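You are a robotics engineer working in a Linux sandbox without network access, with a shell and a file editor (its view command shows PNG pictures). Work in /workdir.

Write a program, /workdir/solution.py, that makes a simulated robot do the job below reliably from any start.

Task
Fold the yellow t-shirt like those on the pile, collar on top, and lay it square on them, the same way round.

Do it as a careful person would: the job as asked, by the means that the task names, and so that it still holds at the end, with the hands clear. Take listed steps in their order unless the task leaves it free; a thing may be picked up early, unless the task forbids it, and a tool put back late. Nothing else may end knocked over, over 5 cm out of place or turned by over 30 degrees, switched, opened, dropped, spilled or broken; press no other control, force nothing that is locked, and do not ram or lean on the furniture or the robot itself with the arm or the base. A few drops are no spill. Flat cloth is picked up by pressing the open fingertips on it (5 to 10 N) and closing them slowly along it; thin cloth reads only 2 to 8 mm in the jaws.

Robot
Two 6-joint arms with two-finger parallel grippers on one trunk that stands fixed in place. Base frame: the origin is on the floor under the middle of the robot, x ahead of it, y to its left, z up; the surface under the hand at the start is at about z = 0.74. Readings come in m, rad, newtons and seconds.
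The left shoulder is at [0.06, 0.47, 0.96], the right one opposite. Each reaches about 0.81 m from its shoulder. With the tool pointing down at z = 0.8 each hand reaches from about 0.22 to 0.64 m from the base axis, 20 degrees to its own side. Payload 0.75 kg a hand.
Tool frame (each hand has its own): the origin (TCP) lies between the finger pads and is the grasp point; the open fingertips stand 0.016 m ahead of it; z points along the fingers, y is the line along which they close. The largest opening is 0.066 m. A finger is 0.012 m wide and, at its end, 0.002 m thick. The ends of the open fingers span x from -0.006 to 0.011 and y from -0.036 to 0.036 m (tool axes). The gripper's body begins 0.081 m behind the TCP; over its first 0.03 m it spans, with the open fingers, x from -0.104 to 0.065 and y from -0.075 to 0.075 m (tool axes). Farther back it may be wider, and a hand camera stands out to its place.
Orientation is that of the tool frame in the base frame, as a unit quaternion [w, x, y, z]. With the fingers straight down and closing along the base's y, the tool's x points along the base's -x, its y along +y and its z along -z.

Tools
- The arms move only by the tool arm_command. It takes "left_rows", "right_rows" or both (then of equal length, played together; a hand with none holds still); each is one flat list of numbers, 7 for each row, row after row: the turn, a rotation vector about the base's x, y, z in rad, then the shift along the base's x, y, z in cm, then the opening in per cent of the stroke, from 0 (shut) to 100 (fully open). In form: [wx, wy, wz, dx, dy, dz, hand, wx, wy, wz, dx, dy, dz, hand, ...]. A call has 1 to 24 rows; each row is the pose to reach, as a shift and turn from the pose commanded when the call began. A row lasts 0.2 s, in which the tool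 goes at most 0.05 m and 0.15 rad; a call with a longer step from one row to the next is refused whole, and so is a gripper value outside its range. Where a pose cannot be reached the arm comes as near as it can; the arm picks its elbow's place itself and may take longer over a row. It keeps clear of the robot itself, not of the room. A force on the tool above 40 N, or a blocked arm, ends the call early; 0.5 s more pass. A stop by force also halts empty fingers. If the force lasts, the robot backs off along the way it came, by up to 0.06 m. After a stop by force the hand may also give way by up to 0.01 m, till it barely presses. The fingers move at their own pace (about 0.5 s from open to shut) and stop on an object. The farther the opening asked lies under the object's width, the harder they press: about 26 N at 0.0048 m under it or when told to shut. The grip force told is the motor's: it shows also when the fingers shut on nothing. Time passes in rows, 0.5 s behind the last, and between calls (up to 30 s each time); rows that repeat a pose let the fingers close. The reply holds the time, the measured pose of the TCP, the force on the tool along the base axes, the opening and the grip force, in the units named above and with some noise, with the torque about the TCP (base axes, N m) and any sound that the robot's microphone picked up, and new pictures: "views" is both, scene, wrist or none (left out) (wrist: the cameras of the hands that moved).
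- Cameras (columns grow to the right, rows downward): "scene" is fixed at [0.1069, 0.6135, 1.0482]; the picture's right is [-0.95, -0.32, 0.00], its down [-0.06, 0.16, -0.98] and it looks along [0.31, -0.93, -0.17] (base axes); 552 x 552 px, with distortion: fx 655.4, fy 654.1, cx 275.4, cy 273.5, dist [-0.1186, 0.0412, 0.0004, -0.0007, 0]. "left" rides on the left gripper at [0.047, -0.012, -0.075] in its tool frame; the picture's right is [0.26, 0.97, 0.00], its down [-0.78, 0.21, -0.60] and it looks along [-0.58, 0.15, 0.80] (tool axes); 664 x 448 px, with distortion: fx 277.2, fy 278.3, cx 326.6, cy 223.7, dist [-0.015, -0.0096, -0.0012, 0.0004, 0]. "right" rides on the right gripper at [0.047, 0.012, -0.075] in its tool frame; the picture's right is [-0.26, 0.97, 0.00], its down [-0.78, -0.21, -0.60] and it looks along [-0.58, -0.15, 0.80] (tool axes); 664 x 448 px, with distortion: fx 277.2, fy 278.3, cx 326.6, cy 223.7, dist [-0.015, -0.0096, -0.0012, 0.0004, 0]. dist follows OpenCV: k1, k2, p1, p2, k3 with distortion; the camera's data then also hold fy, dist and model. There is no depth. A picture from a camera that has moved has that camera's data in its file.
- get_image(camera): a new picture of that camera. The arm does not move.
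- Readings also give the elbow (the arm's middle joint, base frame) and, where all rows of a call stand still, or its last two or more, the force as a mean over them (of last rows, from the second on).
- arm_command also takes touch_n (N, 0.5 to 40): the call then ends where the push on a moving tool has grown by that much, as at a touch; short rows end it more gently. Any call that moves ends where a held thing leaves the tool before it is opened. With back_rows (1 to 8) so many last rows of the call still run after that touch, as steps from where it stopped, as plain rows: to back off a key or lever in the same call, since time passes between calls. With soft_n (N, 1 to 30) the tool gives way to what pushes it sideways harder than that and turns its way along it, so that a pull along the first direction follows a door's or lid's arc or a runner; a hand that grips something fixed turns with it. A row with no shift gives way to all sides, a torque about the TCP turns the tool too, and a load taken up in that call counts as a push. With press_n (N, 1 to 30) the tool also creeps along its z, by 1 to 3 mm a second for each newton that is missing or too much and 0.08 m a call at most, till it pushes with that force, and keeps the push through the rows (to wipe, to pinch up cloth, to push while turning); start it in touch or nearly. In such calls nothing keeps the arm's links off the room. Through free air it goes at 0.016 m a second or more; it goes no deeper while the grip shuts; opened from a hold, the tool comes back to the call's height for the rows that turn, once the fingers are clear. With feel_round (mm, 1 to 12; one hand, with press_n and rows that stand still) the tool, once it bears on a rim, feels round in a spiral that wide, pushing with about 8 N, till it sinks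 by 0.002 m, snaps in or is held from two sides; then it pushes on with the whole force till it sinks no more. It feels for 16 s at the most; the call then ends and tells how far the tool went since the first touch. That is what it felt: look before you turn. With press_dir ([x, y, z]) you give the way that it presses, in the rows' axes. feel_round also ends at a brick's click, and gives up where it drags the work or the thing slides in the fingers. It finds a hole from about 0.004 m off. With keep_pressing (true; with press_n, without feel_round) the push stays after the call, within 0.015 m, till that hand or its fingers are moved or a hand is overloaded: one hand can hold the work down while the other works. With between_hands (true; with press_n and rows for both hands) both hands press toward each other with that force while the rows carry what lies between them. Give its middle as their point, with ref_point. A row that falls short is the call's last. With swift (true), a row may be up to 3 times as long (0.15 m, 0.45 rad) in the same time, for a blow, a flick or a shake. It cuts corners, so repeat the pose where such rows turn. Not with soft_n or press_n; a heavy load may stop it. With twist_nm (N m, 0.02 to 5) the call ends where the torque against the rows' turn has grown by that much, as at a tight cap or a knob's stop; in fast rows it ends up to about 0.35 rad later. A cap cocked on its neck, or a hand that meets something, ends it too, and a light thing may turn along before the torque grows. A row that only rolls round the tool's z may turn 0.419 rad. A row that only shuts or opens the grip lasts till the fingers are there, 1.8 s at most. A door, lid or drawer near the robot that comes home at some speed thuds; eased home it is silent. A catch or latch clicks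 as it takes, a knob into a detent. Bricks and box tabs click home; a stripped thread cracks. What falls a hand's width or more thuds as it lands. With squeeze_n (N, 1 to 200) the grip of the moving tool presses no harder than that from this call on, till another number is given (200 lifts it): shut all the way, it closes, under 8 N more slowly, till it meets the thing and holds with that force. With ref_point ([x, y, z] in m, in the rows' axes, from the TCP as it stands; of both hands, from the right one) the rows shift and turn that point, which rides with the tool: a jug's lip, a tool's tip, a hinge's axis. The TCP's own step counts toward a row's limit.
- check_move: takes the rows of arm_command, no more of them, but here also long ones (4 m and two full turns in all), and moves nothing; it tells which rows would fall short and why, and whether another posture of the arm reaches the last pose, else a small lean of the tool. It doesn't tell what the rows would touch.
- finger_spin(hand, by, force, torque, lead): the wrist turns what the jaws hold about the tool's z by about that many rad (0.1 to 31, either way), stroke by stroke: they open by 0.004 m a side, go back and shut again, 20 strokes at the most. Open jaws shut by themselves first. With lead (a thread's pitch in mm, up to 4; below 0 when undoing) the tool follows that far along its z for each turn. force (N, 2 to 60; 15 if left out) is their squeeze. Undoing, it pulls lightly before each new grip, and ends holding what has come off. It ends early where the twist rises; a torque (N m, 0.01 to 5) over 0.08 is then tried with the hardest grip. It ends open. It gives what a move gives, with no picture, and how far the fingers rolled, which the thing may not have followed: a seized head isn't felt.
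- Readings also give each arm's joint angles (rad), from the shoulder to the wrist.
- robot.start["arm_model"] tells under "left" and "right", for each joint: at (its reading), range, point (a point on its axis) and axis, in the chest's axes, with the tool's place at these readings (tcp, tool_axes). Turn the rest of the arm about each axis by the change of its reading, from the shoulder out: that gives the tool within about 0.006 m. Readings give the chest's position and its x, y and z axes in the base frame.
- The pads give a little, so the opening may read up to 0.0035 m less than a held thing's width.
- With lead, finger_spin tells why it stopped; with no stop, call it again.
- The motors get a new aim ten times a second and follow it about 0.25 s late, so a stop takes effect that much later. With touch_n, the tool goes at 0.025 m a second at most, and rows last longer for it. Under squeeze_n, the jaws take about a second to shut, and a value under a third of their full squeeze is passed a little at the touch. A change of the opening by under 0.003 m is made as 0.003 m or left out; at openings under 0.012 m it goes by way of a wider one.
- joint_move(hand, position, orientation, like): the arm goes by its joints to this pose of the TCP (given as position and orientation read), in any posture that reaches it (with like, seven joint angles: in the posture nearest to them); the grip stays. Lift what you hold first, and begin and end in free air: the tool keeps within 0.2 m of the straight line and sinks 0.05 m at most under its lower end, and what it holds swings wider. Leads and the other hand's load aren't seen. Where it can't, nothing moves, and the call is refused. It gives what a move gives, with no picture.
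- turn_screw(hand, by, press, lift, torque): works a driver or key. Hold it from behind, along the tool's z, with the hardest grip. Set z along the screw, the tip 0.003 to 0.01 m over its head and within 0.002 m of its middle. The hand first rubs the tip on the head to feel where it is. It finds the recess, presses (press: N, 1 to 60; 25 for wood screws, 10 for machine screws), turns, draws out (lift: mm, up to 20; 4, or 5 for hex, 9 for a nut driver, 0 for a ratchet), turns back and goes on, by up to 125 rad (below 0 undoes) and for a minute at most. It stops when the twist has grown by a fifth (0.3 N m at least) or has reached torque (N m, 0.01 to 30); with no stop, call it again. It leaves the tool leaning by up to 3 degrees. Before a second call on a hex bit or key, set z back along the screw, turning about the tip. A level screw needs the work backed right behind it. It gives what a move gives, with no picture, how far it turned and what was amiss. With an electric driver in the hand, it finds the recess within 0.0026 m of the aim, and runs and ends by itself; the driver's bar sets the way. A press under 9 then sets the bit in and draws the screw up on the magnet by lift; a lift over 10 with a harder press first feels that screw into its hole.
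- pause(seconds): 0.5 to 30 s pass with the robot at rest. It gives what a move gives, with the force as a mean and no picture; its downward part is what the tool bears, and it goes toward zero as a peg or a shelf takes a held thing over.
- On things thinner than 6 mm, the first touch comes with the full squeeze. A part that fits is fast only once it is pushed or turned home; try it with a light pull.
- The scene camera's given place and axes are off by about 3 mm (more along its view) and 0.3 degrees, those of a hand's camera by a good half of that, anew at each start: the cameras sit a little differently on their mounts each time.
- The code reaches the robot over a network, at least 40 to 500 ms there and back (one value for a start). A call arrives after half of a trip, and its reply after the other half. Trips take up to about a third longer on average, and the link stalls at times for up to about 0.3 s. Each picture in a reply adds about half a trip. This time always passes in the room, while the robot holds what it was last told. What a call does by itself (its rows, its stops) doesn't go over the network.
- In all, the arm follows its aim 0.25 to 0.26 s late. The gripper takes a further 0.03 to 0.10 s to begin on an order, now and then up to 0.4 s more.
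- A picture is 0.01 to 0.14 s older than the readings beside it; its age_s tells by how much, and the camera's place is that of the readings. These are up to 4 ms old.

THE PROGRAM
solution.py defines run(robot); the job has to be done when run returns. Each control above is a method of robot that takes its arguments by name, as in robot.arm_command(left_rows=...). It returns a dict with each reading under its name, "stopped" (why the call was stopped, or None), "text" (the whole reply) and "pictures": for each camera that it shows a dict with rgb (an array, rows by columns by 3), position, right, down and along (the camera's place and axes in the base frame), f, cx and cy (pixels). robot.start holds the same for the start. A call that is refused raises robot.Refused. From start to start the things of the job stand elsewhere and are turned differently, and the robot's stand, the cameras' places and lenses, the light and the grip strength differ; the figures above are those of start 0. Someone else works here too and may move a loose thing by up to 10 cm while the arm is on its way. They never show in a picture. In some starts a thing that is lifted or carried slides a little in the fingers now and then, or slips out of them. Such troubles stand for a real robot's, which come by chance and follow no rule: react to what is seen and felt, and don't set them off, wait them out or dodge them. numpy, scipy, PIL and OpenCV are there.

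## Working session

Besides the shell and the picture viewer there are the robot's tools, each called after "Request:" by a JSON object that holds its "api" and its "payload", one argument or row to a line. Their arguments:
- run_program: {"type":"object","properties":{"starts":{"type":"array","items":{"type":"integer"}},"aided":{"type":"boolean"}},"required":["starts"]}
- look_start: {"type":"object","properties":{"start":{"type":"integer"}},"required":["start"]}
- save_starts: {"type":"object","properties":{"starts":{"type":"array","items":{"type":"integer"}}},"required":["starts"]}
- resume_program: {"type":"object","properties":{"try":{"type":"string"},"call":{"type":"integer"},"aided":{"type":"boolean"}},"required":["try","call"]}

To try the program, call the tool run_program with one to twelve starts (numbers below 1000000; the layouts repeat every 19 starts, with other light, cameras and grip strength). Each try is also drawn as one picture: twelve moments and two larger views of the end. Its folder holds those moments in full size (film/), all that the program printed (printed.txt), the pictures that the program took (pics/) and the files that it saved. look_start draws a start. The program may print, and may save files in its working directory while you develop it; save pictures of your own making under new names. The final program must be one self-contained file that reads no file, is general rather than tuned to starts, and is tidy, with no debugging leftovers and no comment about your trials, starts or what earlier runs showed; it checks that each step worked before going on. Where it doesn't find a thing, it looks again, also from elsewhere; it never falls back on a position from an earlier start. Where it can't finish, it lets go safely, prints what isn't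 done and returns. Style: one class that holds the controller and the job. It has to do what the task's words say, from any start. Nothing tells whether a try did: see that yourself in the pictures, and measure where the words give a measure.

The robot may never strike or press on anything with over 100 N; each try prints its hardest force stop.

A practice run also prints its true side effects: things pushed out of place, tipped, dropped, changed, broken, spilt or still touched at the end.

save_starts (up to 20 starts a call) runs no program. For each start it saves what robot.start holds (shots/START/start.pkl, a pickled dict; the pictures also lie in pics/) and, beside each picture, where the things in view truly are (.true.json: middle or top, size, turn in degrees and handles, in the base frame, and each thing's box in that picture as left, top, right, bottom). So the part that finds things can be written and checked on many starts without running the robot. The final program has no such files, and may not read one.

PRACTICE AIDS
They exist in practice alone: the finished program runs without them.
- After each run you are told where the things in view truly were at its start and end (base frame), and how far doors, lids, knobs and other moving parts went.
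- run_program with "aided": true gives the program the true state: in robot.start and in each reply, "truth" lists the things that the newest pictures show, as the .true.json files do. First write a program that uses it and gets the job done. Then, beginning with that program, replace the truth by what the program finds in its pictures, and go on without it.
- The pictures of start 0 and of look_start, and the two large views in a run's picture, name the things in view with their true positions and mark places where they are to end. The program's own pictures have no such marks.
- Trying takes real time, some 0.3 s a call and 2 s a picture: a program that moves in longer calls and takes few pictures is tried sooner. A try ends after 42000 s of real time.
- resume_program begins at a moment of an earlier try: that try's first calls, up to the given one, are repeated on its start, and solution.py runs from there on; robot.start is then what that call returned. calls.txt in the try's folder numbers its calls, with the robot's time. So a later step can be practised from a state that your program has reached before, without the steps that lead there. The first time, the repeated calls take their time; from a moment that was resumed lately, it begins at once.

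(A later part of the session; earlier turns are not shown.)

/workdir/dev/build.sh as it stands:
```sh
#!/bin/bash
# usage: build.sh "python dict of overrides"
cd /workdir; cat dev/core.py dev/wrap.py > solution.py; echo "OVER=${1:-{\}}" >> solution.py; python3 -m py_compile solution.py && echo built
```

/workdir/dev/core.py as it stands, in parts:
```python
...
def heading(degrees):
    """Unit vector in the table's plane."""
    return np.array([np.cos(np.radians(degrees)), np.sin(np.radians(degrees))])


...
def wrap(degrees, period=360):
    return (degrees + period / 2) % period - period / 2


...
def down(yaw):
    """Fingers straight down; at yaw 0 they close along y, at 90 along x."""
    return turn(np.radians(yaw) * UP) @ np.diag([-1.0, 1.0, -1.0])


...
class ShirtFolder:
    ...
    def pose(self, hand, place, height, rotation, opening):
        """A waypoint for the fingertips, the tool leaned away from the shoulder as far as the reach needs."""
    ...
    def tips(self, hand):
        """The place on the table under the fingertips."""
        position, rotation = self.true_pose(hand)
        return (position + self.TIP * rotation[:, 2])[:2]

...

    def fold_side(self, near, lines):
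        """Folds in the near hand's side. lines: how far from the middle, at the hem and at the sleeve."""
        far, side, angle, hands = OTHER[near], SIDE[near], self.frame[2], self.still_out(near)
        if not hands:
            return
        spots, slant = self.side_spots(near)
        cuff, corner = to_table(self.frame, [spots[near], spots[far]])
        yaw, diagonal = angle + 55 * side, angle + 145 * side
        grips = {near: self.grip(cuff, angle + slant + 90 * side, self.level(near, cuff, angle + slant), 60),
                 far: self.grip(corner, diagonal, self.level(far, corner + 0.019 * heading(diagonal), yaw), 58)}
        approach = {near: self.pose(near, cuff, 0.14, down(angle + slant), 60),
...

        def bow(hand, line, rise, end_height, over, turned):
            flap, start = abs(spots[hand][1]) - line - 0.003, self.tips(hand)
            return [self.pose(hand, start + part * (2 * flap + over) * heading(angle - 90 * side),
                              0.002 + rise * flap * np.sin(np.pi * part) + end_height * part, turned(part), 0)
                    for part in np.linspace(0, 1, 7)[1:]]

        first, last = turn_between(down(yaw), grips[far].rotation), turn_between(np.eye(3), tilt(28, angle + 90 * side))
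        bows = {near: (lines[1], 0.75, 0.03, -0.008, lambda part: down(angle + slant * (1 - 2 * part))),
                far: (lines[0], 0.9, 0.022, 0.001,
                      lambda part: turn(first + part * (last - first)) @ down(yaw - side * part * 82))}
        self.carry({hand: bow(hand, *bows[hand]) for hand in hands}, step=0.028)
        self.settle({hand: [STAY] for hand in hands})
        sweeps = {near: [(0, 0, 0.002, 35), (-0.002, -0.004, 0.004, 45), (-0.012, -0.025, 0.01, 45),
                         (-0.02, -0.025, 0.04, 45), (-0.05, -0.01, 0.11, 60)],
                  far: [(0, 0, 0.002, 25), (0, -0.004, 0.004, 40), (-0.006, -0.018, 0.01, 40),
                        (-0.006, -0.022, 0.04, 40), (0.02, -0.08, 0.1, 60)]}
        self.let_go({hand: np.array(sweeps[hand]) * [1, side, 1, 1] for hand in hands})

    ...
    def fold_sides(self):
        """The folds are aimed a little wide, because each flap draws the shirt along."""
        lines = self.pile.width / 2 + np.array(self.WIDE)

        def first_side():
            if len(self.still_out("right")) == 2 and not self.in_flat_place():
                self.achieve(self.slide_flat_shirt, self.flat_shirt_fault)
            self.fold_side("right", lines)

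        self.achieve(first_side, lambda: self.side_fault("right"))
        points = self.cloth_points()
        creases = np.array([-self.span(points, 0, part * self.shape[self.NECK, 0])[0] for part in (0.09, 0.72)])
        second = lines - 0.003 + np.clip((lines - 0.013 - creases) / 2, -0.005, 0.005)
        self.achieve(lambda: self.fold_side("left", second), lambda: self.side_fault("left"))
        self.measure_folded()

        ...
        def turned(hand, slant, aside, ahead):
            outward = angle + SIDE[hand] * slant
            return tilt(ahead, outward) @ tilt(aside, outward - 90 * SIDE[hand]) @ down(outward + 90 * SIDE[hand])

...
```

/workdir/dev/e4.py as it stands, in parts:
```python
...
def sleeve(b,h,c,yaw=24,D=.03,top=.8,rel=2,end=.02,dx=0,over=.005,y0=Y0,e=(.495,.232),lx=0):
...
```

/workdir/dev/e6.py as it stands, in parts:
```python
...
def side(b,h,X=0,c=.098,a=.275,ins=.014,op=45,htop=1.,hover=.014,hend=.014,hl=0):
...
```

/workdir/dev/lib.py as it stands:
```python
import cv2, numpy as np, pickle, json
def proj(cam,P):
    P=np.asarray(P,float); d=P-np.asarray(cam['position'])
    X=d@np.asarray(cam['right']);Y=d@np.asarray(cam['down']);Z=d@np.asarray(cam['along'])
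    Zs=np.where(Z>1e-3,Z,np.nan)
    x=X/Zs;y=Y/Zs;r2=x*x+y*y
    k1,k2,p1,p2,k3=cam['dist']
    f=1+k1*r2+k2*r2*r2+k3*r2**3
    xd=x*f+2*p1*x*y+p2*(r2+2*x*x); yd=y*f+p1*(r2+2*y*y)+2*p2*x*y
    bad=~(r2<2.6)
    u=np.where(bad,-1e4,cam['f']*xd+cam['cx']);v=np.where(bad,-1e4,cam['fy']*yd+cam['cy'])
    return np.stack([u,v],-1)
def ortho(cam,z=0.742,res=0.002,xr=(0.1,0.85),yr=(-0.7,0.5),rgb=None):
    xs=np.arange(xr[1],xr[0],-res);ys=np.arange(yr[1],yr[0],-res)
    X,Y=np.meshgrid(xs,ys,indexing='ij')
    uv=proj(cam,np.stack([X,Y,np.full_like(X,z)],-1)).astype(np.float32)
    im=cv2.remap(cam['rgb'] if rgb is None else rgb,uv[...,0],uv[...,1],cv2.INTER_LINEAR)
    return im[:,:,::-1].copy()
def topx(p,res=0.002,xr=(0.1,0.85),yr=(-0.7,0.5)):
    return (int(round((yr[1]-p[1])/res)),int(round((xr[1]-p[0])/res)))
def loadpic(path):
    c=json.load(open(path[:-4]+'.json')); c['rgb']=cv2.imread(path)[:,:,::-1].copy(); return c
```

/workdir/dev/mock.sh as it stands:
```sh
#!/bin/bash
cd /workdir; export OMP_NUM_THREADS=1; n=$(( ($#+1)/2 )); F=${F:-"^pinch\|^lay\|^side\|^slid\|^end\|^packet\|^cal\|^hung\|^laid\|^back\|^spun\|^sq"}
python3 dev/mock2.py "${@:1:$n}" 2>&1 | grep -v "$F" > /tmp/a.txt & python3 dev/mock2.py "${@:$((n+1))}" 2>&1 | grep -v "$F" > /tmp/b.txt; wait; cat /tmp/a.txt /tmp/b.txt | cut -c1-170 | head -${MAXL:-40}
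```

Request:
{"api": "run_program", "payload": {
  "starts": [118,121,129,131,133,137,145,148,149,123,130,128],
  "aided": true
}}

```text
start 118: the program ran to its end; ended at 66 s after 31 calls; force stops 0; side effects: none; picture: runs/036_start118/film.png
truly, at the start (base frame, m): yellow t-shirt middle [0.428, -0.022, 0.742], its own corners (two of the hem, then the upper outer ends) [[0.197, -0.189, 0.742], [0.197, 0.144, 0.742], [0.543, 0.23, 0.743], [0.543, -0.274, 0.743]], the middle of its top edge [0.631, -0.022, 0.742], 100% lying open; folded yellow t-shirt middle [0.354, -0.459, 0.771], turned -87.0 degrees; folded yellow t-shirt middle [0.366, -0.465, 0.75], turned -90.0 degrees
truly, at the end (base frame, m): yellow t-shirt middle [0.494, -0.012, 0.747], its own corners (two of the hem, then the upper outer ends) [[0.285, -0.074, 0.758], [0.288, 0.027, 0.769], [0.607, -0.062, 0.761], [0.602, 0.051, 0.755]], the middle of its top edge [0.694, 0.005, 0.742], 53% lying open; folded yellow t-shirt middle [0.354, -0.459, 0.771], turned -87.0 degrees

start 121: the program ran to its end; ended at 82 s after 31 calls; force stops 0; side effects: none; picture: runs/036_start121/film.png
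truly, at the start (base frame, m): yellow t-shirt middle [0.428, -0.022, 0.742], its own corners (two of the hem, then the upper outer ends) [[0.197, -0.189, 0.742], [0.197, 0.144, 0.742], [0.543, 0.23, 0.743], [0.543, -0.274, 0.743]], the middle of its top edge [0.631, -0.022, 0.742], 100% lying open; folded yellow t-shirt middle [0.338, -0.36, 0.771], turned -90.0 degrees; folded yellow t-shirt middle [0.349, -0.369, 0.75], turned -93.0 degrees
truly, at the end (base frame, m): yellow t-shirt middle [0.499, -0.004, 0.747], its own corners (two of the hem, then the upper outer ends) [[0.279, -0.053, 0.753], [0.289, 0.028, 0.768], [0.616, -0.06, 0.759], [0.612, 0.059, 0.752]], the middle of its top edge [0.699, 0.009, 0.742], 52% lying open; folded yellow t-shirt middle [0.338, -0.36, 0.771], turned -90.0 degrees; folded yellow t-shirt middle [0.349, -0.369, 0.75], turned -93.0 degrees

start 129: the program ran to its end; ended at 76 s after 31 calls; force stops 0; side effects: none; picture: runs/036_start129/film.png
truly, at the start (base frame, m): yellow t-shirt middle [0.428, -0.022, 0.742], its own corners (two of the hem, then the upper outer ends) [[0.197, -0.189, 0.742], [0.197, 0.144, 0.742], [0.543, 0.23, 0.743], [0.543, -0.274, 0.743]], the middle of its top edge [0.631, -0.022, 0.742], 100% lying open; folded yellow t-shirt middle [0.374, -0.437, 0.771], turned -92.0 degrees; folded yellow t-shirt middle [0.384, -0.447, 0.75], turned -94.0 degrees
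truly, at the end (base frame, m): yellow t-shirt middle [0.488, -0.003, 0.747], its own corners (two of the hem, then the upper outer ends) [[0.276, -0.049, 0.769], [0.283, 0.049, 0.77], [0.598, -0.054, 0.76], [0.604, 0.056, 0.749]], the middle of its top edge [0.686, 0.005, 0.742], 53% lying open; folded yellow t-shirt middle [0.374, -0.437, 0.771], turned -92.0 degrees

start 131: the program ran to its end; ended at 69 s after 31 calls; force stops 0; side effects: none; picture: runs/036_start131/film.png
truly, at the start (base frame, m): yellow t-shirt middle [0.428, -0.022, 0.742], its own corners (two of the hem, then the upper outer ends) [[0.197, -0.189, 0.742], [0.197, 0.144, 0.742], [0.543, 0.23, 0.743], [0.543, -0.274, 0.743]], the middle of its top edge [0.631, -0.022, 0.742], 100% lying open; folded yellow t-shirt middle [0.417, -0.408, 0.771], turned -96.0 degrees; folded yellow t-shirt middle [0.426, -0.423, 0.75], turned -99.0 degrees
truly, at the end (base frame, m): yellow t-shirt middle [0.496, -0.006, 0.748], its own corners (two of the hem, then the upper outer ends) [[0.277, -0.055, 0.757], [0.288, 0.042, 0.764], [0.614, -0.044, 0.766], [0.6, 0.057, 0.753]], the middle of its top edge [0.695, 0.008, 0.742], 53% lying open; folded yellow t-shirt middle [0.417, -0.408, 0.771], turned -96.0 degrees

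start 133: the program ran to its end; ended at 69 s after 31 calls; force stops 0; side effects: none; picture: runs/036_start133/film.png
truly, at the start (base frame, m): yellow t-shirt middle [0.428, -0.022, 0.742], its own corners (two of the hem, then the upper outer ends) [[0.197, -0.189, 0.742], [0.197, 0.144, 0.742], [0.543, 0.23, 0.743], [0.543, -0.274, 0.743]], the middle of its top edge [0.631, -0.022, 0.742], 100% lying open; folded yellow t-shirt middle [0.365, -0.436, 0.771], turned -89.0 degrees; folded yellow t-shirt middle [0.376, -0.443, 0.75], turned -91.0 degrees
truly, at the end (base frame, m): yellow t-shirt middle [0.495, -0.005, 0.748], its own corners (two of the hem, then the upper outer ends) [[0.286, -0.066, 0.766], [0.293, 0.031, 0.772], [0.616, -0.052, 0.76], [0.604, 0.057, 0.754]], the middle of its top edge [0.694, 0.009, 0.742], 51% lying open; folded yellow t-shirt middle [0.365, -0.436, 0.771], turned -89.0 degrees; folded yellow t-shirt middle [0.376, -0.443, 0.75], turned -91.0 degrees

start 137: the program ran to its end; ended at 69 s after 31 calls; force stops 0; side effects: none; picture: runs/036_start137/film.png
truly, at the start (base frame, m): yellow t-shirt middle [0.428, -0.022, 0.742], its own corners (two of the hem, then the upper outer ends) [[0.197, -0.189, 0.742], [0.197, 0.144, 0.742], [0.543, 0.23, 0.743], [0.543, -0.274, 0.743]], the middle of its top edge [0.631, -0.022, 0.742], 100% lying open; folded yellow t-shirt middle [0.354, -0.459, 0.771], turned -87.0 degrees; folded yellow t-shirt middle [0.366, -0.465, 0.75], turned -90.0 degrees
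truly, at the end (base frame, m): yellow t-shirt middle [0.495, -0.006, 0.747], its own corners (two of the hem, then the upper outer ends) [[0.283, -0.059, 0.763], [0.291, 0.041, 0.765], [0.608, -0.053, 0.76], [0.605, 0.056, 0.753]], the middle of its top edge [0.695, 0.003, 0.742], 53% lying open; folded yellow t-shirt middle [0.354, -0.459, 0.771], turned -87.0 degrees; folded yellow t-shirt middle [0.366, -0.465, 0.75], turned -90.0 degrees

start 145: the program ran to its end; ended at 70 s after 31 calls; force stops 0; side effects: none; picture: runs/036_start145/film.png
truly, at the start (base frame, m): yellow t-shirt middle [0.428, -0.022, 0.742], its own corners (two of the hem, then the upper outer ends) [[0.197, -0.189, 0.742], [0.197, 0.144, 0.742], [0.543, 0.23, 0.743], [0.543, -0.274, 0.743]], the middle of its top edge [0.631, -0.022, 0.742], 100% lying open; folded yellow t-shirt middle [0.408, -0.432, 0.771], turned -93.0 degrees; folded yellow t-shirt middle [0.418, -0.443, 0.75], turned -95.0 degrees
truly, at the end (base frame, m): yellow t-shirt middle [0.5, -0.004, 0.748], its own corners (two of the hem, then the upper outer ends) [[0.283, -0.064, 0.765], [0.286, 0.014, 0.761], [0.634, -0.007, 0.763], [0.614, 0.06, 0.751]], the middle of its top edge [0.698, 0.003, 0.742], 52% lying open; folded yellow t-shirt middle [0.408, -0.432, 0.771], turned -93.0 degrees

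start 148: the program ran to its end; ended at 70 s after 31 calls; force stops 0; side effects: none; picture: runs/036_start148/film.png
truly, at the start (base frame, m): yellow t-shirt middle [0.428, -0.022, 0.742], its own corners (two of the hem, then the upper outer ends) [[0.197, -0.189, 0.742], [0.197, 0.144, 0.742], [0.543, 0.23, 0.743], [0.543, -0.274, 0.743]], the middle of its top edge [0.631, -0.022, 0.742], 100% lying open; folded yellow t-shirt middle [0.374, -0.437, 0.771], turned -92.0 degrees; folded yellow t-shirt middle [0.384, -0.447, 0.75], turned -94.0 degrees
truly, at the end (base frame, m): yellow t-shirt middle [0.495, -0.001, 0.747], its own corners (two of the hem, then the upper outer ends) [[0.278, -0.052, 0.756], [0.281, 0.05, 0.753], [0.605, -0.051, 0.76], [0.604, 0.049, 0.756]], the middle of its top edge [0.695, 0.005, 0.742], 54% lying open; folded yellow t-shirt middle [0.374, -0.437, 0.771], turned -92.0 degrees

start 149: the program ran to its end; ended at 72 s after 31 calls; force stops 0; side effects: none; picture: runs/036_start149/film.png
truly, at the start (base frame, m): yellow t-shirt middle [0.428, -0.022, 0.742], its own corners (two of the hem, then the upper outer ends) [[0.197, -0.189, 0.742], [0.197, 0.144, 0.742], [0.543, 0.23, 0.743], [0.543, -0.274, 0.743]], the middle of its top edge [0.631, -0.022, 0.742], 100% lying open; folded yellow t-shirt middle [0.402, -0.404, 0.771], turned -93.0 degrees; folded yellow t-shirt middle [0.412, -0.415, 0.75], turned -95.0 degrees
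truly, at the end (base frame, m): yellow t-shirt middle [0.496, -0.004, 0.747], its own corners (two of the hem, then the upper outer ends) [[0.28, -0.061, 0.763], [0.291, 0.05, 0.764], [0.6, -0.063, 0.763], [0.602, 0.063, 0.753]], the middle of its top edge [0.697, 0.002, 0.742], 53% lying open; folded yellow t-shirt middle [0.402, -0.404, 0.771], turned -93.0 degrees; folded yellow t-shirt middle [0.412, -0.415, 0.75], turned -95.0 degrees

start 123: the program ran to its end; ended at 66 s after 32 calls; force stops 0; side effects: none; picture: runs/036_start123/film.png
truly, at the start (base frame, m): yellow t-shirt middle [0.428, -0.022, 0.742], its own corners (two of the hem, then the upper outer ends) [[0.197, -0.189, 0.742], [0.197, 0.144, 0.742], [0.543, 0.23, 0.743], [0.543, -0.274, 0.743]], the middle of its top edge [0.631, -0.022, 0.742], 100% lying open; folded yellow t-shirt middle [0.42, -0.429, 0.771], turned -78.0 degrees; folded yellow t-shirt middle [0.433, -0.428, 0.75], turned -81.0 degrees
truly, at the end (base frame, m): yellow t-shirt middle [0.49, -0.009, 0.747], its own corners (two of the hem, then the upper outer ends) [[0.274, -0.082, 0.771], [0.284, 0.043, 0.769], [0.605, -0.063, 0.759], [0.599, 0.055, 0.748]], the middle of its top edge [0.689, 0.003, 0.742], 52% lying open; folded yellow t-shirt middle [0.42, -0.429, 0.771], turned -78.0 degrees
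Looking again: the cloth has slipped out of the fingers.

start 130: the program ran to its end; ended at 68 s after 31 calls; force stops 0; side effects: none; picture: runs/036_start130/film.png
truly, at the start (base frame, m): yellow t-shirt middle [0.428, -0.022, 0.742], its own corners (two of the hem, then the upper outer ends) [[0.197, -0.189, 0.742], [0.197, 0.144, 0.742], [0.543, 0.23, 0.743], [0.543, -0.274, 0.743]], the middle of its top edge [0.631, -0.022, 0.742], 100% lying open; folded yellow t-shirt middle [0.402, -0.404, 0.771], turned -93.0 degrees; folded yellow t-shirt middle [0.412, -0.415, 0.75], turned -95.0 degrees
truly, at the end (base frame, m): yellow t-shirt middle [0.495, -0.01, 0.747], its own corners (two of the hem, then the upper outer ends) [[0.3, -0.076, 0.755], [0.285, 0.02, 0.768], [0.611, -0.061, 0.76], [0.604, 0.055, 0.75]], the middle of its top edge [0.693, 0.01, 0.742], 53% lying open; folded yellow t-shirt middle [0.402, -0.404, 0.771], turned -93.0 degrees; folded yellow t-shirt middle [0.412, -0.415, 0.75], turned -95.0 degrees

start 128: the program ran to its end; ended at 69 s after 31 calls; force stops 0; side effects: none; picture: runs/036_start128/film.png
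truly, at the start (base frame, m): yellow t-shirt middle [0.428, -0.022, 0.742], its own corners (two of the hem, then the upper outer ends) [[0.197, -0.189, 0.742], [0.197, 0.144, 0.742], [0.543, 0.23, 0.743], [0.543, -0.274, 0.743]], the middle of its top edge [0.631, -0.022, 0.742], 100% lying open; folded yellow t-shirt middle [0.382, -0.425, 0.771], turned -73.0 degrees; folded yellow t-shirt middle [0.395, -0.425, 0.75], turned -75.0 degrees
truly, at the end (base frame, m): yellow t-shirt middle [0.494, -0.006, 0.748], its own corners (two of the hem, then the upper outer ends) [[0.279, -0.052, 0.759], [0.285, 0.039, 0.763], [0.604, -0.048, 0.763], [0.618, 0.038, 0.75]], the middle of its top edge [0.694, 0.0, 0.742], 54% lying open; folded yellow t-shirt middle [0.382, -0.425, 0.771], turned -73.0 degrees; folded yellow t-shirt middle [0.395, -0.425, 0.75], turned -75.0 degrees
```

```bash
cd /workdir; OMP_NUM_THREADS=1 python3 dev/t18.py '036_*'; OMP_NUM_THREADS=1 python3 dev/cal_view.py '036_*' 400 side2:right:.25,.76,-.16,.16 /6
```

```text
036_start130 pile w 181 cuff [250 205 342 263] w [176 181 177 173 176 180 181] L [ 91  93  98 100] earL [4 5 5] earR [5 4 4] [0.0045,0.0031]
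036_start128 pile w 185 cuff [249 204 343 263] w [185 182 181 177 176 185 192] L [ 99  99 101 102] earL [5 5 5] earR [6 5 1] [0.0038,0.002]
036_start137 pile w 182 cuff [249 204 342 262] w [172 179 181 174 173 181 183] L [ 93  91  97 100] earL [8 5 5] earR [2 2 2] [0.0035,0.0037]
036_start148 pile w 182 cuff [251 205 344 264] w [186 185 182 179 180 181 183] L [ 99  99 100 100] earL [6 5 6] earR [4 5 3] [0.0048,0.0036]
036_start129 pile w 181 cuff [250 205 342 262] w [179 181 174 174 177 181 182] L [ 97  97  99 100] earL [5 4 6] earR [4 4 3] [0.0043,0.0025]
036_start133 pile w 181 cuff [249 204 342 262] w [169 173 173 166 169 179 183] L [85 87 95 99] earL [10  6  6] earR [4 3 3] [0.0047,0.0035]
036_start118 pile w 181 cuff [250 205 343 263] w [179 183 180 175 175 180 180] L [92 91 96 96] earL [8 2 6] earR [2 2 1] [0.0046,0.0035]
036_start123 pile w 182 cuff [250 205 343 263] w [171 176 178 173 176 179 178] L [94 95 98 98] earL [5 6 8] earR [5 5 5] [0.0034,0.0028]
036_start149 pile w 179 cuff [250 205 342 263] w [186 184 176 171 169 167 165] L [92 88 87 85] earL [6 9 7] earR [2 3 3] [0.0042,0.0038]
036_start145 pile w 181 cuff [249 205 343 263] w [179 179 170 169 170 178 180] L [92 89 93 95] earL [10  9  7] earR [5 4 5] [0.0054,0.004]
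036_start131 pile w 181 cuff [249 205 342 263] w [185 177 174 171 173 172 170] L [91 91 90 89] earL [ 0  6 10] earR [5 4 4] [0.0034,0.0036]
036_start121 pile w 182 cuff [250 205 342 263] w [174 176 176 172 171 176 179] L [90 88 91 94] earL [ 7 11  9] earR [2 1 1] [0.005,0.0031]
```

View /workdir/dev/s.png

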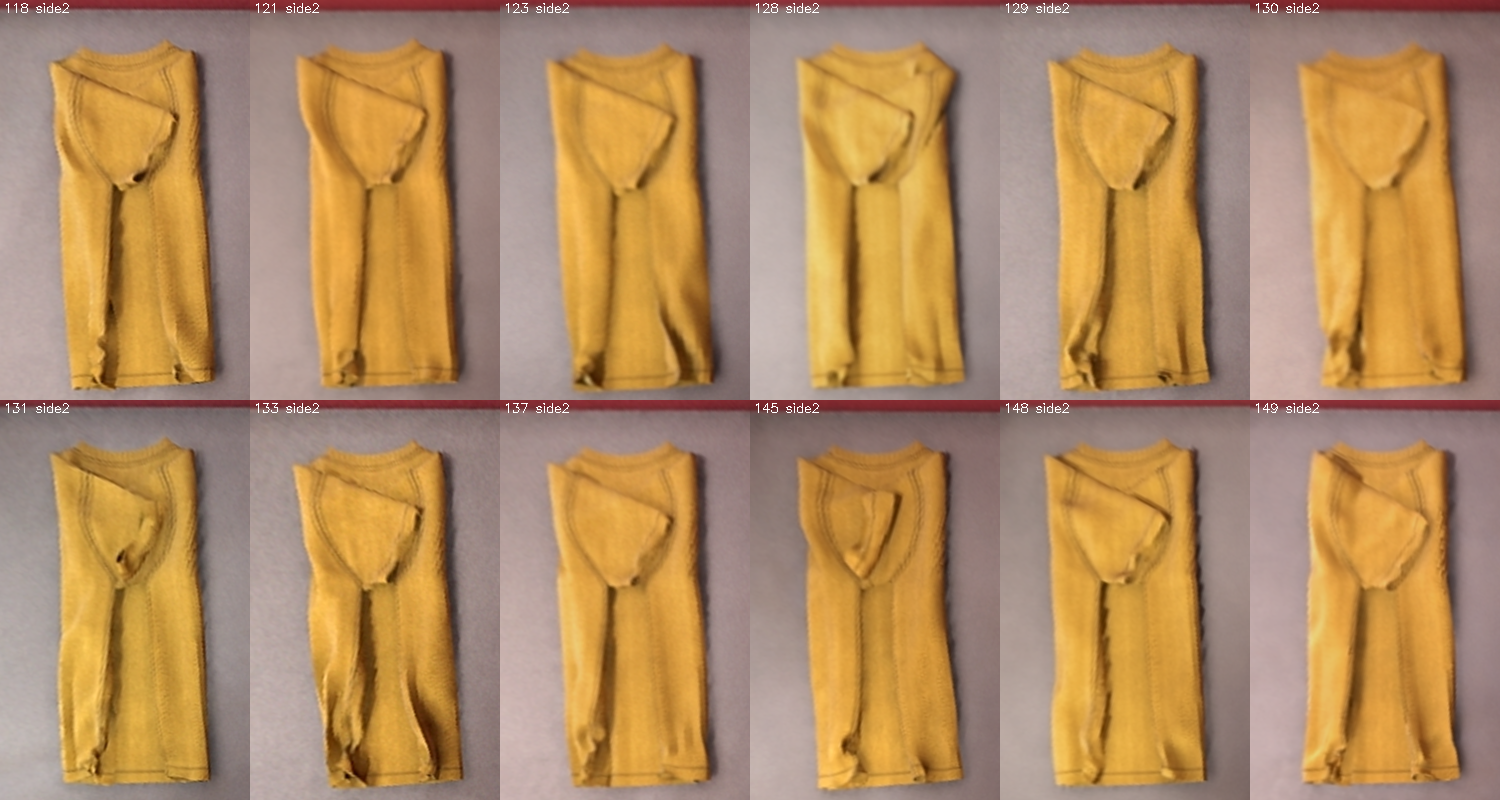

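```bash
cd /workdir; dev/build.sh "{'all':dict(stop='sides',du2=-0.016,du1=-0.010,over2=-0.014,over1=-0.010,fdu=-0.004)}"; grep -n "slipped" -B3 -A3 runs/036_start123/notes.txt; OMP_NUM_THREADS=1 python3 dev/cal_view.py '036_start121,036_start133,036_start148,036_start145' 420 bow2:scene side2:scene /2
```

```text
built
1-cal t=10 [0.74,0.198,-0.022,0.171] pile [0.424,-0.431,12.323,0.22,0.182,0.035] key 9 
2-slid t=27 [0.282,-0.006,0.907] None
3-pinch1 t=37 [0.0036,0.0016]
4:withdraw t=40 achieve Trouble('the cloth has slipped out of the fingers')
5-side1 t=47 [0.273,-0.018,1.567] [0.247,0.247,0.25,0.33,0.267] None
6-pinch2 t=57 [0.0034,0.0028]
7-bow t=61 [0.307,0.006] [0.021,0.058]
```

View /workdir/dev/s.png

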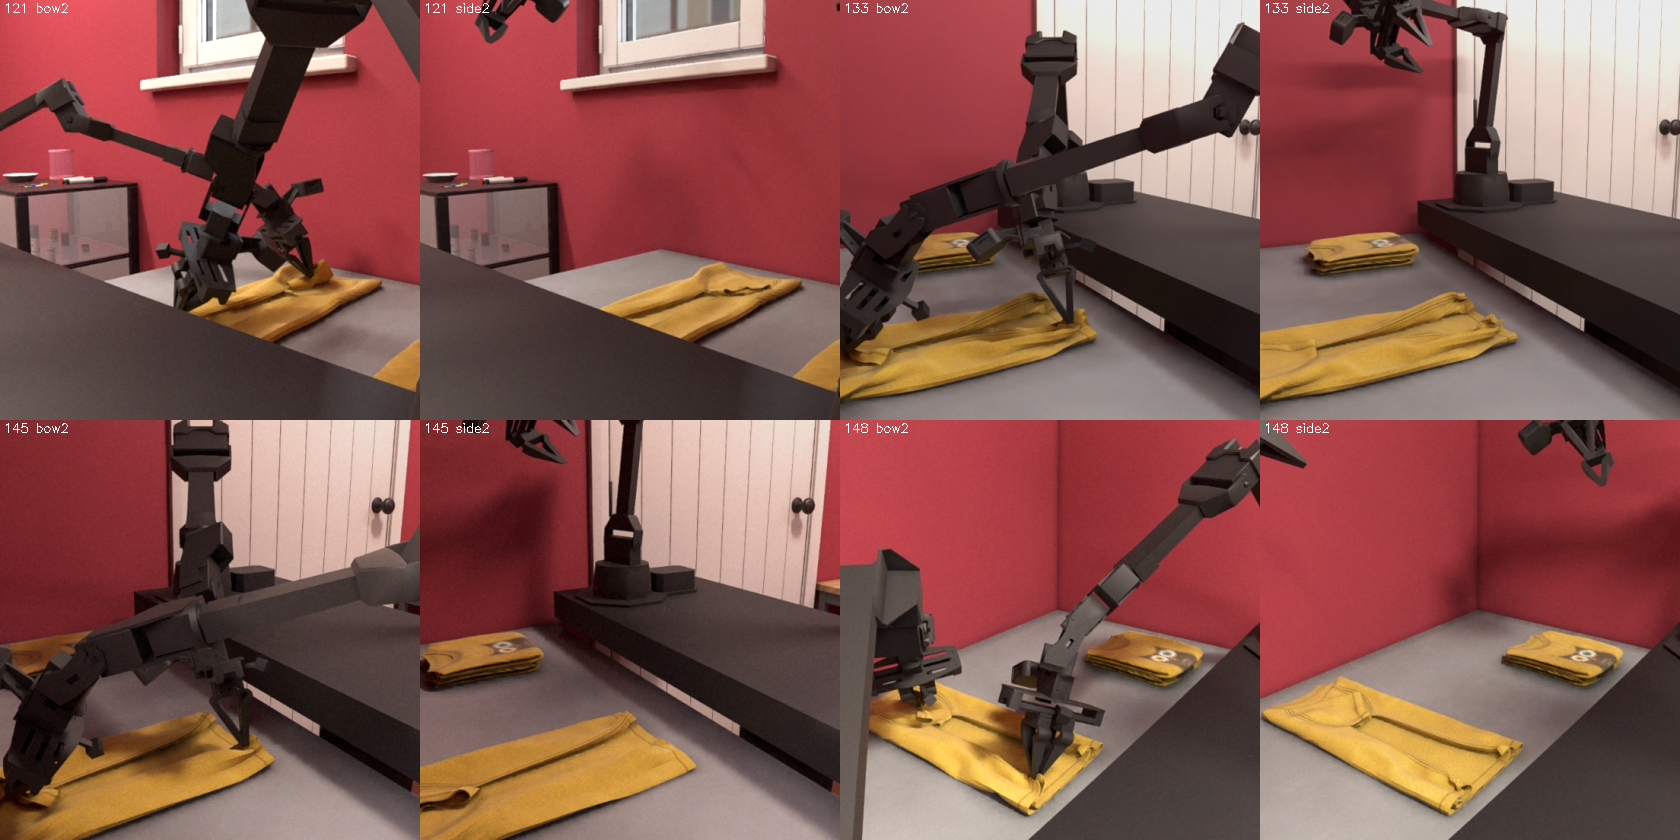

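Request:
{"api": "run_program", "payload": {
  "starts": [118,121,129,131,133,137,145,148,149,123,130,128],
  "aided": true
}}

```text
start 118: the program ran to its end; ended at 66 s after 29 calls; force stops 0; side effects: none; picture: runs/037_start118/film.png
truly, at the start (base frame, m): yellow t-shirt middle [0.428, -0.022, 0.742], its own corners (two of the hem, then the upper outer ends) [[0.197, -0.189, 0.742], [0.197, 0.144, 0.742], [0.543, 0.23, 0.743], [0.543, -0.274, 0.743]], the middle of its top edge [0.631, -0.022, 0.742], 100% lying open; folded yellow t-shirt middle [0.354, -0.459, 0.771], turned -87.0 degrees; folded yellow t-shirt middle [0.366, -0.465, 0.75], turned -90.0 degrees
truly, at the end (base frame, m): yellow t-shirt middle [0.491, -0.01, 0.748], its own corners (two of the hem, then the upper outer ends) [[0.273, -0.078, 0.761], [0.284, 0.018, 0.77], [0.608, -0.016, 0.776], [0.592, 0.054, 0.753]], the middle of its top edge [0.69, 0.008, 0.742], 53% lying open; folded yellow t-shirt middle [0.354, -0.459, 0.771], turned -87.0 degrees

start 121: the program ran to its end; ended at 81 s after 29 calls; force stops 0; side effects: none; picture: runs/037_start121/film.png
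truly, at the start (base frame, m): yellow t-shirt middle [0.428, -0.022, 0.742], its own corners (two of the hem, then the upper outer ends) [[0.197, -0.189, 0.742], [0.197, 0.144, 0.742], [0.543, 0.23, 0.743], [0.543, -0.274, 0.743]], the middle of its top edge [0.631, -0.022, 0.742], 100% lying open; folded yellow t-shirt middle [0.338, -0.36, 0.771], turned -90.0 degrees; folded yellow t-shirt middle [0.349, -0.369, 0.75], turned -93.0 degrees
truly, at the end (base frame, m): yellow t-shirt middle [0.493, -0.013, 0.747], its own corners (two of the hem, then the upper outer ends) [[0.276, -0.074, 0.762], [0.285, 0.023, 0.768], [0.605, -0.065, 0.763], [0.597, 0.054, 0.748]], the middle of its top edge [0.693, 0.011, 0.742], 54% lying open; folded yellow t-shirt middle [0.338, -0.36, 0.771], turned -90.0 degrees; folded yellow t-shirt middle [0.349, -0.369, 0.75], turned -93.0 degrees

start 129: the program ran to its end; ended at 77 s after 29 calls; force stops 0; side effects: none; picture: runs/037_start129/film.png
truly, at the start (base frame, m): yellow t-shirt middle [0.428, -0.022, 0.742], its own corners (two of the hem, then the upper outer ends) [[0.197, -0.189, 0.742], [0.197, 0.144, 0.742], [0.543, 0.23, 0.743], [0.543, -0.274, 0.743]], the middle of its top edge [0.631, -0.022, 0.742], 100% lying open; folded yellow t-shirt middle [0.374, -0.437, 0.771], turned -92.0 degrees; folded yellow t-shirt middle [0.384, -0.447, 0.75], turned -94.0 degrees
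truly, at the end (base frame, m): yellow t-shirt middle [0.487, -0.004, 0.748], its own corners (two of the hem, then the upper outer ends) [[0.275, -0.074, 0.758], [0.283, 0.043, 0.766], [0.603, -0.048, 0.759], [0.589, 0.056, 0.752]], the middle of its top edge [0.687, 0.007, 0.742], 54% lying open; folded yellow t-shirt middle [0.374, -0.437, 0.771], turned -92.0 degrees

start 131: the program ran to its end; ended at 69 s after 29 calls; force stops 0; side effects: none; picture: runs/037_start131/film.png
truly, at the start (base frame, m): yellow t-shirt middle [0.428, -0.022, 0.742], its own corners (two of the hem, then the upper outer ends) [[0.197, -0.189, 0.742], [0.197, 0.144, 0.742], [0.543, 0.23, 0.743], [0.543, -0.274, 0.743]], the middle of its top edge [0.631, -0.022, 0.742], 100% lying open; folded yellow t-shirt middle [0.417, -0.408, 0.771], turned -96.0 degrees; folded yellow t-shirt middle [0.426, -0.423, 0.75], turned -99.0 degrees
truly, at the end (base frame, m): yellow t-shirt middle [0.49, -0.011, 0.747], its own corners (two of the hem, then the upper outer ends) [[0.279, -0.073, 0.757], [0.275, 0.006, 0.761], [0.594, -0.053, 0.768], [0.591, 0.053, 0.753]], the middle of its top edge [0.69, 0.009, 0.742], 54% lying open; folded yellow t-shirt middle [0.417, -0.408, 0.771], turned -96.0 degrees

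start 133: the program ran to its end; ended at 70 s after 29 calls; force stops 0; side effects: none; picture: runs/037_start133/film.png
truly, at the start (base frame, m): yellow t-shirt middle [0.428, -0.022, 0.742], its own corners (two of the hem, then the upper outer ends) [[0.197, -0.189, 0.742], [0.197, 0.144, 0.742], [0.543, 0.23, 0.743], [0.543, -0.274, 0.743]], the middle of its top edge [0.631, -0.022, 0.742], 100% lying open; folded yellow t-shirt middle [0.365, -0.436, 0.771], turned -89.0 degrees; folded yellow t-shirt middle [0.376, -0.443, 0.75], turned -91.0 degrees
truly, at the end (base frame, m): yellow t-shirt middle [0.494, -0.011, 0.747], its own corners (two of the hem, then the upper outer ends) [[0.277, -0.08, 0.76], [0.286, 0.036, 0.77], [0.606, -0.061, 0.761], [0.593, 0.057, 0.748]], the middle of its top edge [0.693, 0.014, 0.742], 54% lying open; folded yellow t-shirt middle [0.365, -0.436, 0.771], turned -89.0 degrees; folded yellow t-shirt middle [0.376, -0.443, 0.75], turned -91.0 degrees

start 137: the program ran to its end; ended at 69 s after 29 calls; force stops 0; side effects: none; picture: runs/037_start137/film.png
truly, at the start (base frame, m): yellow t-shirt middle [0.428, -0.022, 0.742], its own corners (two of the hem, then the upper outer ends) [[0.197, -0.189, 0.742], [0.197, 0.144, 0.742], [0.543, 0.23, 0.743], [0.543, -0.274, 0.743]], the middle of its top edge [0.631, -0.022, 0.742], 100% lying open; folded yellow t-shirt middle [0.354, -0.459, 0.771], turned -87.0 degrees; folded yellow t-shirt middle [0.366, -0.465, 0.75], turned -90.0 degrees
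truly, at the end (base frame, m): yellow t-shirt middle [0.484, -0.008, 0.747], its own corners (two of the hem, then the upper outer ends) [[0.273, -0.071, 0.775], [0.278, 0.053, 0.767], [0.591, -0.062, 0.76], [0.596, 0.053, 0.749]], the middle of its top edge [0.685, -0.004, 0.742], 54% lying open; folded yellow t-shirt middle [0.354, -0.459, 0.771], turned -87.0 degrees

start 145: the program ran to its end; ended at 71 s after 29 calls; force stops 0; side effects: none; picture: runs/037_start145/film.png
truly, at the start (base frame, m): yellow t-shirt middle [0.428, -0.022, 0.742], its own corners (two of the hem, then the upper outer ends) [[0.197, -0.189, 0.742], [0.197, 0.144, 0.742], [0.543, 0.23, 0.743], [0.543, -0.274, 0.743]], the middle of its top edge [0.631, -0.022, 0.742], 100% lying open; folded yellow t-shirt middle [0.408, -0.432, 0.771], turned -93.0 degrees; folded yellow t-shirt middle [0.418, -0.443, 0.75], turned -95.0 degrees
truly, at the end (base frame, m): yellow t-shirt middle [0.497, -0.006, 0.747], its own corners (two of the hem, then the upper outer ends) [[0.278, -0.059, 0.756], [0.285, 0.027, 0.763], [0.602, -0.059, 0.764], [0.605, 0.063, 0.748]], the middle of its top edge [0.697, 0.004, 0.742], 53% lying open; folded yellow t-shirt middle [0.408, -0.432, 0.771], turned -93.0 degrees

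start 148: the program ran to its end; ended at 71 s after 29 calls; force stops 0; side effects: none; picture: runs/037_start148/film.png
truly, at the start (base frame, m): yellow t-shirt middle [0.428, -0.022, 0.742], its own corners (two of the hem, then the upper outer ends) [[0.197, -0.189, 0.742], [0.197, 0.144, 0.742], [0.543, 0.23, 0.743], [0.543, -0.274, 0.743]], the middle of its top edge [0.631, -0.022, 0.742], 100% lying open; folded yellow t-shirt middle [0.374, -0.437, 0.771], turned -92.0 degrees; folded yellow t-shirt middle [0.384, -0.447, 0.75], turned -94.0 degrees
truly, at the end (base frame, m): yellow t-shirt middle [0.491, -0.004, 0.746], its own corners (two of the hem, then the upper outer ends) [[0.272, -0.064, 0.755], [0.28, 0.04, 0.756], [0.599, -0.05, 0.761], [0.596, 0.054, 0.752]], the middle of its top edge [0.692, 0.008, 0.742], 55% lying open; folded yellow t-shirt middle [0.374, -0.437, 0.771], turned -92.0 degrees

start 149: the program ran to its end; ended at 72 s after 29 calls; force stops 0; side effects: none; picture: runs/037_start149/film.png
truly, at the start (base frame, m): yellow t-shirt middle [0.428, -0.022, 0.742], its own corners (two of the hem, then the upper outer ends) [[0.197, -0.189, 0.742], [0.197, 0.144, 0.742], [0.543, 0.23, 0.743], [0.543, -0.274, 0.743]], the middle of its top edge [0.631, -0.022, 0.742], 100% lying open; folded yellow t-shirt middle [0.402, -0.404, 0.771], turned -93.0 degrees; folded yellow t-shirt middle [0.412, -0.415, 0.75], turned -95.0 degrees
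truly, at the end (base frame, m): yellow t-shirt middle [0.486, -0.007, 0.748], its own corners (two of the hem, then the upper outer ends) [[0.268, -0.047, 0.759], [0.268, 0.037, 0.769], [0.596, -0.056, 0.77], [0.589, 0.054, 0.749]], the middle of its top edge [0.685, 0.002, 0.742], 51% lying open; folded yellow t-shirt middle [0.402, -0.404, 0.771], turned -93.0 degrees

start 123: the program ran to its end; ended at 67 s after 29 calls; force stops 0; side effects: none; picture: runs/037_start123/film.png
truly, at the start (base frame, m): yellow t-shirt middle [0.428, -0.022, 0.742], its own corners (two of the hem, then the upper outer ends) [[0.197, -0.189, 0.742], [0.197, 0.144, 0.742], [0.543, 0.23, 0.743], [0.543, -0.274, 0.743]], the middle of its top edge [0.631, -0.022, 0.742], 100% lying open; folded yellow t-shirt middle [0.42, -0.429, 0.771], turned -78.0 degrees; folded yellow t-shirt middle [0.433, -0.428, 0.75], turned -81.0 degrees
truly, at the end (base frame, m): yellow t-shirt middle [0.493, -0.007, 0.747], its own corners (two of the hem, then the upper outer ends) [[0.276, -0.071, 0.76], [0.28, 0.046, 0.757], [0.607, -0.004, 0.776], [0.6, 0.046, 0.751]], the middle of its top edge [0.695, -0.004, 0.742], 56% lying open; folded yellow t-shirt middle [0.42, -0.429, 0.771], turned -78.0 degrees

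start 130: the program ran to its end; ended at 68 s after 29 calls; force stops 0; side effects: none; picture: runs/037_start130/film.png
truly, at the start (base frame, m): yellow t-shirt middle [0.428, -0.022, 0.742], its own corners (two of the hem, then the upper outer ends) [[0.197, -0.189, 0.742], [0.197, 0.144, 0.742], [0.543, 0.23, 0.743], [0.543, -0.274, 0.743]], the middle of its top edge [0.631, -0.022, 0.742], 100% lying open; folded yellow t-shirt middle [0.402, -0.404, 0.771], turned -93.0 degrees; folded yellow t-shirt middle [0.412, -0.415, 0.75], turned -95.0 degrees
truly, at the end (base frame, m): yellow t-shirt middle [0.494, -0.01, 0.747], its own corners (two of the hem, then the upper outer ends) [[0.281, -0.07, 0.754], [0.284, 0.009, 0.763], [0.605, -0.055, 0.76], [0.598, 0.049, 0.752]], the middle of its top edge [0.695, 0.007, 0.742], 55% lying open; folded yellow t-shirt middle [0.402, -0.404, 0.771], turned -93.0 degrees; folded yellow t-shirt middle [0.412, -0.415, 0.75], turned -95.0 degrees

start 128: the program ran to its end; ended at 69 s after 29 calls; force stops 0; side effects: none; picture: runs/037_start128/film.png
truly, at the start (base frame, m): yellow t-shirt middle [0.428, -0.022, 0.742], its own corners (two of the hem, then the upper outer ends) [[0.197, -0.189, 0.742], [0.197, 0.144, 0.742], [0.543, 0.23, 0.743], [0.543, -0.274, 0.743]], the middle of its top edge [0.631, -0.022, 0.742], 100% lying open; folded yellow t-shirt middle [0.382, -0.425, 0.771], turned -73.0 degrees; folded yellow t-shirt middle [0.395, -0.425, 0.75], turned -75.0 degrees
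truly, at the end (base frame, m): yellow t-shirt middle [0.486, -0.006, 0.748], its own corners (two of the hem, then the upper outer ends) [[0.278, -0.096, 0.769], [0.277, 0.049, 0.761], [0.598, -0.042, 0.77], [0.596, 0.045, 0.75]], the middle of its top edge [0.688, 0.012, 0.742], 56% lying open; folded yellow t-shirt middle [0.382, -0.425, 0.771], turned -73.0 degrees; folded yellow t-shirt middle [0.395, -0.425, 0.75], turned -75.0 degrees
```

```bash
cd /workdir; OMP_NUM_THREADS=1 python3 dev/t18.py '037_*'; OMP_NUM_THREADS=1 python3 dev/cal_view.py '037_*' 400 side2:right:.25,.76,-.16,.16 /6
```

```text
037_start121 pile w 182 cuff [250 205 343 263] w [194 186 180 178 179 180 179] L [92 93 96 97] earL [2 2 3] earR [2 2 2] [0.0034,0.0031]
037_start133 pile w 181 cuff [249 204 342 262] w [197 188 183 178 179 180 177] L [92 95 98 99] earL [2 2 3] earR [3 2 3] [0.0039,0.0039]
037_start145 pile w 180 cuff [249 205 342 264] w [189 185 174 173 176 179 177] L [95 95 95 93] earL [5 3 4] earR [4 3 3] [0.0036,0.004]
037_start149 pile w 179 cuff [250 205 342 262] w [180 166 159 167 175 181 180] L [ 95  97 100  99] earL [5 4 3] earR [5 2 3] [0.0048,0.0035]
037_start137 pile w 182 cuff [249 205 342 262] w [175 181 179 174 177 180 179] L [94 95 98 98] earL [5 4 4] earR [3 2 3] [0.004,0.0037]
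037_start148 pile w 182 cuff [250 205 344 264] w [195 189 187 184 182 180 181] L [100 100 102 103] earL [7 4 5] earR [3 5 4] [0.0051,0.003]
037_start130 pile w 181 cuff [250 205 343 263] w [186 185 180 177 179 181 180] L [94 96 98 99] earL [6 4 7] earR [5 4 5] [0.0052,0.0038]
037_start128 pile w 185 cuff [250 205 343 263] w [202 199 186 183 181 185 188] L [101 103 105 105] earL [1 5 7] earR [4 4 0] [0.0045,0.0032]
037_start129 pile w 181 cuff [250 205 342 262] w [187 191 184 174 170 180 182] L [ 92  88  99 102] earL [11  7  6] earR [2 1 2] [0.005,0.0031]
037_start123 pile w 182 cuff [250 205 343 263] w [206 194 187 180 179 178 177] L [99 97 95 93] earL [6 7 7] earR [6 6 5] [0.0035,0.0032]
037_start131 pile w 181 cuff [249 205 342 262] w [188 180 177 173 175 175 174] L [91 94 96 97] earL [5 8 7] earR [6 4 5] [0.0034,0.0031]
037_start118 pile w 181 cuff [250 205 343 263] w [190 188 180 173 168 177 178] L [91 86 95 98] earL [9 8 7] earR [1 1 2] [0.0035,0.0032]
```

View /workdir/dev/s.png

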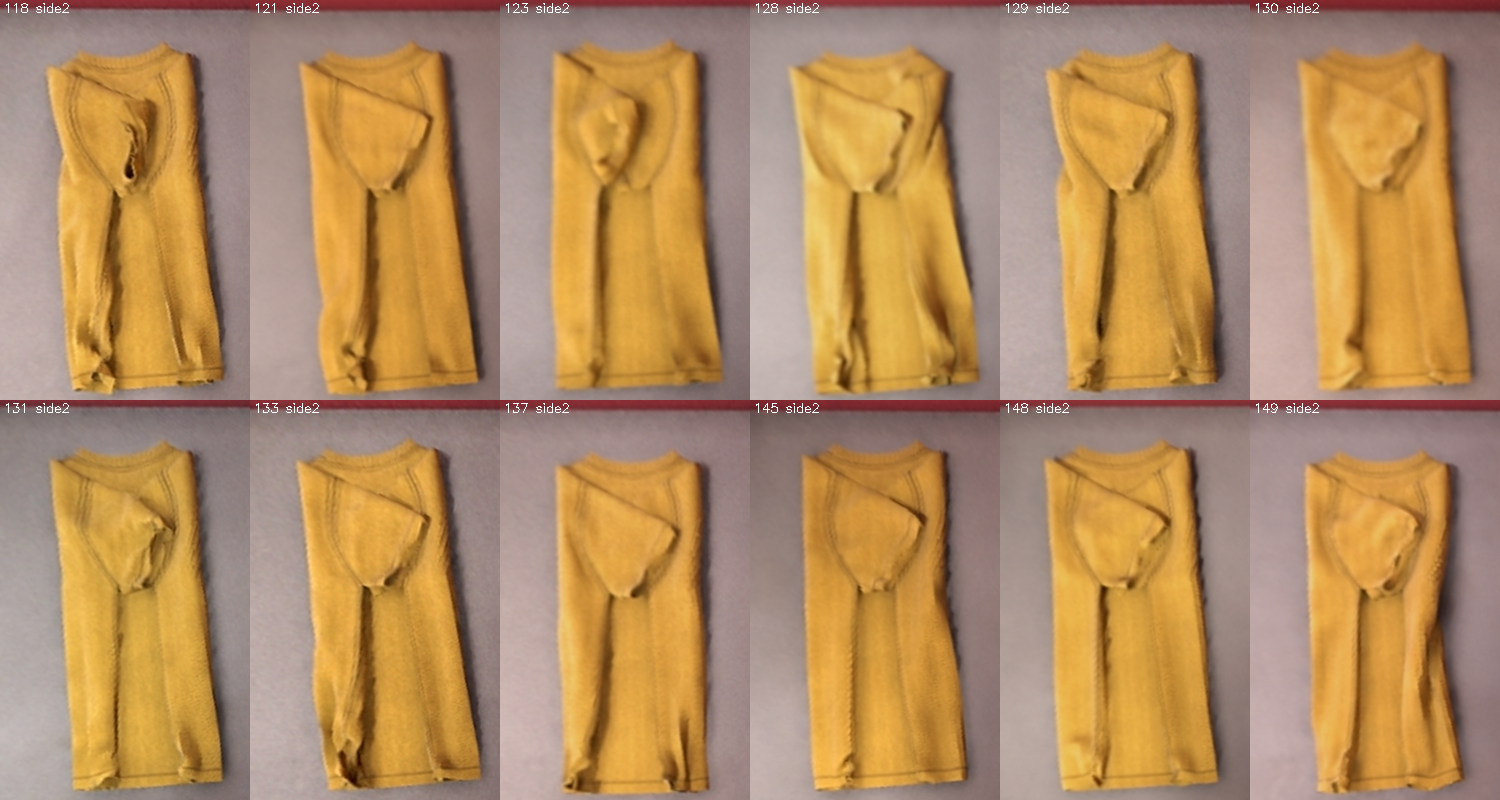

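```bash
cd /workdir; python3 - <<'E'
s=open('dev/core.py').read()
s=s.replace('''    def fold_side(self, near, lines):
        """Folds in the near hand's side. lines: how far from the middle, at the hem and at the sleeve."""
''','''    def fold_side(self, near, lines, draw=0.0):
        """Folds in the near hand's side. lines: how far from the middle, at the hem and at the sleeve.

        The sleeve is drawn so far toward the hem, which lays its shoulder down."""
''')
s=s.replace('''        def bow(hand, line, rise, end_height, over, turned):
            flap, start = abs(spots[hand][1]) - line - 0.003, self.tips(hand)
            return [self.pose(hand, start + part * (2 * flap + over) * heading(angle - 90 * side),
                              0.002 + rise * flap * np.sin(np.pi * part) + end_height * part, turned(part), 0)
                    for part in np.linspace(0, 1, 7)[1:]]
''','''        def bow(hand, line, rise, end_height, over, back, turned):
            flap, start = abs(spots[hand][1]) - line - 0.003, self.tips(hand)
            way = (2 * flap + over) * heading(angle - 90 * side) - back * heading(angle)
            return [self.pose(hand, start + part * way, 0.002 + rise * flap * np.sin(np.pi * part) + end_height * part,
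                              turned(part), 0) for part in np.linspace(0, 1, 7)[1:]]
''')
s=s.replace("bows = {near: (lines[1], 0.75, 0.03, -0.008, lambda","bows = {near: (lines[1], 0.75, 0.03, -0.008, draw, lambda")
s=s.replace("far: (lines[0], 0.9, 0.022, 0.001,\n","far: (lines[0], 0.9, 0.022, 0.001, 0.0,\n")
s=s.replace("second = lines - 0.003 + np.clip(","second = lines - [0.003, 0.001] + np.clip(")
s=s.replace('self.fold_side("left", second), lambda','self.fold_side("left", second, draw=0.012), lambda')
open('dev/core.py','w').write(s)
w=open('dev/wrap.py').read()
w=w.replace("    def fold_side(self, near, lines):","    def fold_side_x(self, near, lines):")
open('dev/wrap.py','w').write(w)
E
awk 'length>120{print FILENAME": "FNR}' dev/core.py; dev/build.sh; dev/mock.sh 1 8 2>&1 | tail; cp dev/core.py dev/core_038.py
```

```text
built
Traceback (most recent call last):
  File "/workdir/dev/mock2.py", line 69, in <module>
    m=Mock(int(k)); t=time.process_time(); d=D(m); d.run(); d.nt.close(); print(open('notes.txt').read(),end=''); print('start',k,'time %.1f cpu %.0f'%(m.t,time.process_t
                                                   ~~~~~^^
  File "<string>", line 1065, in run
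  File "<string>", line 1140, in fold_sides
  File "<string>", line 830, in fold_sides
  File "<string>", line 705, in achieve
  File "<string>", line 830, in <lambda>
TypeError: D.fold_side() got an unexpected keyword argument 'draw'
```

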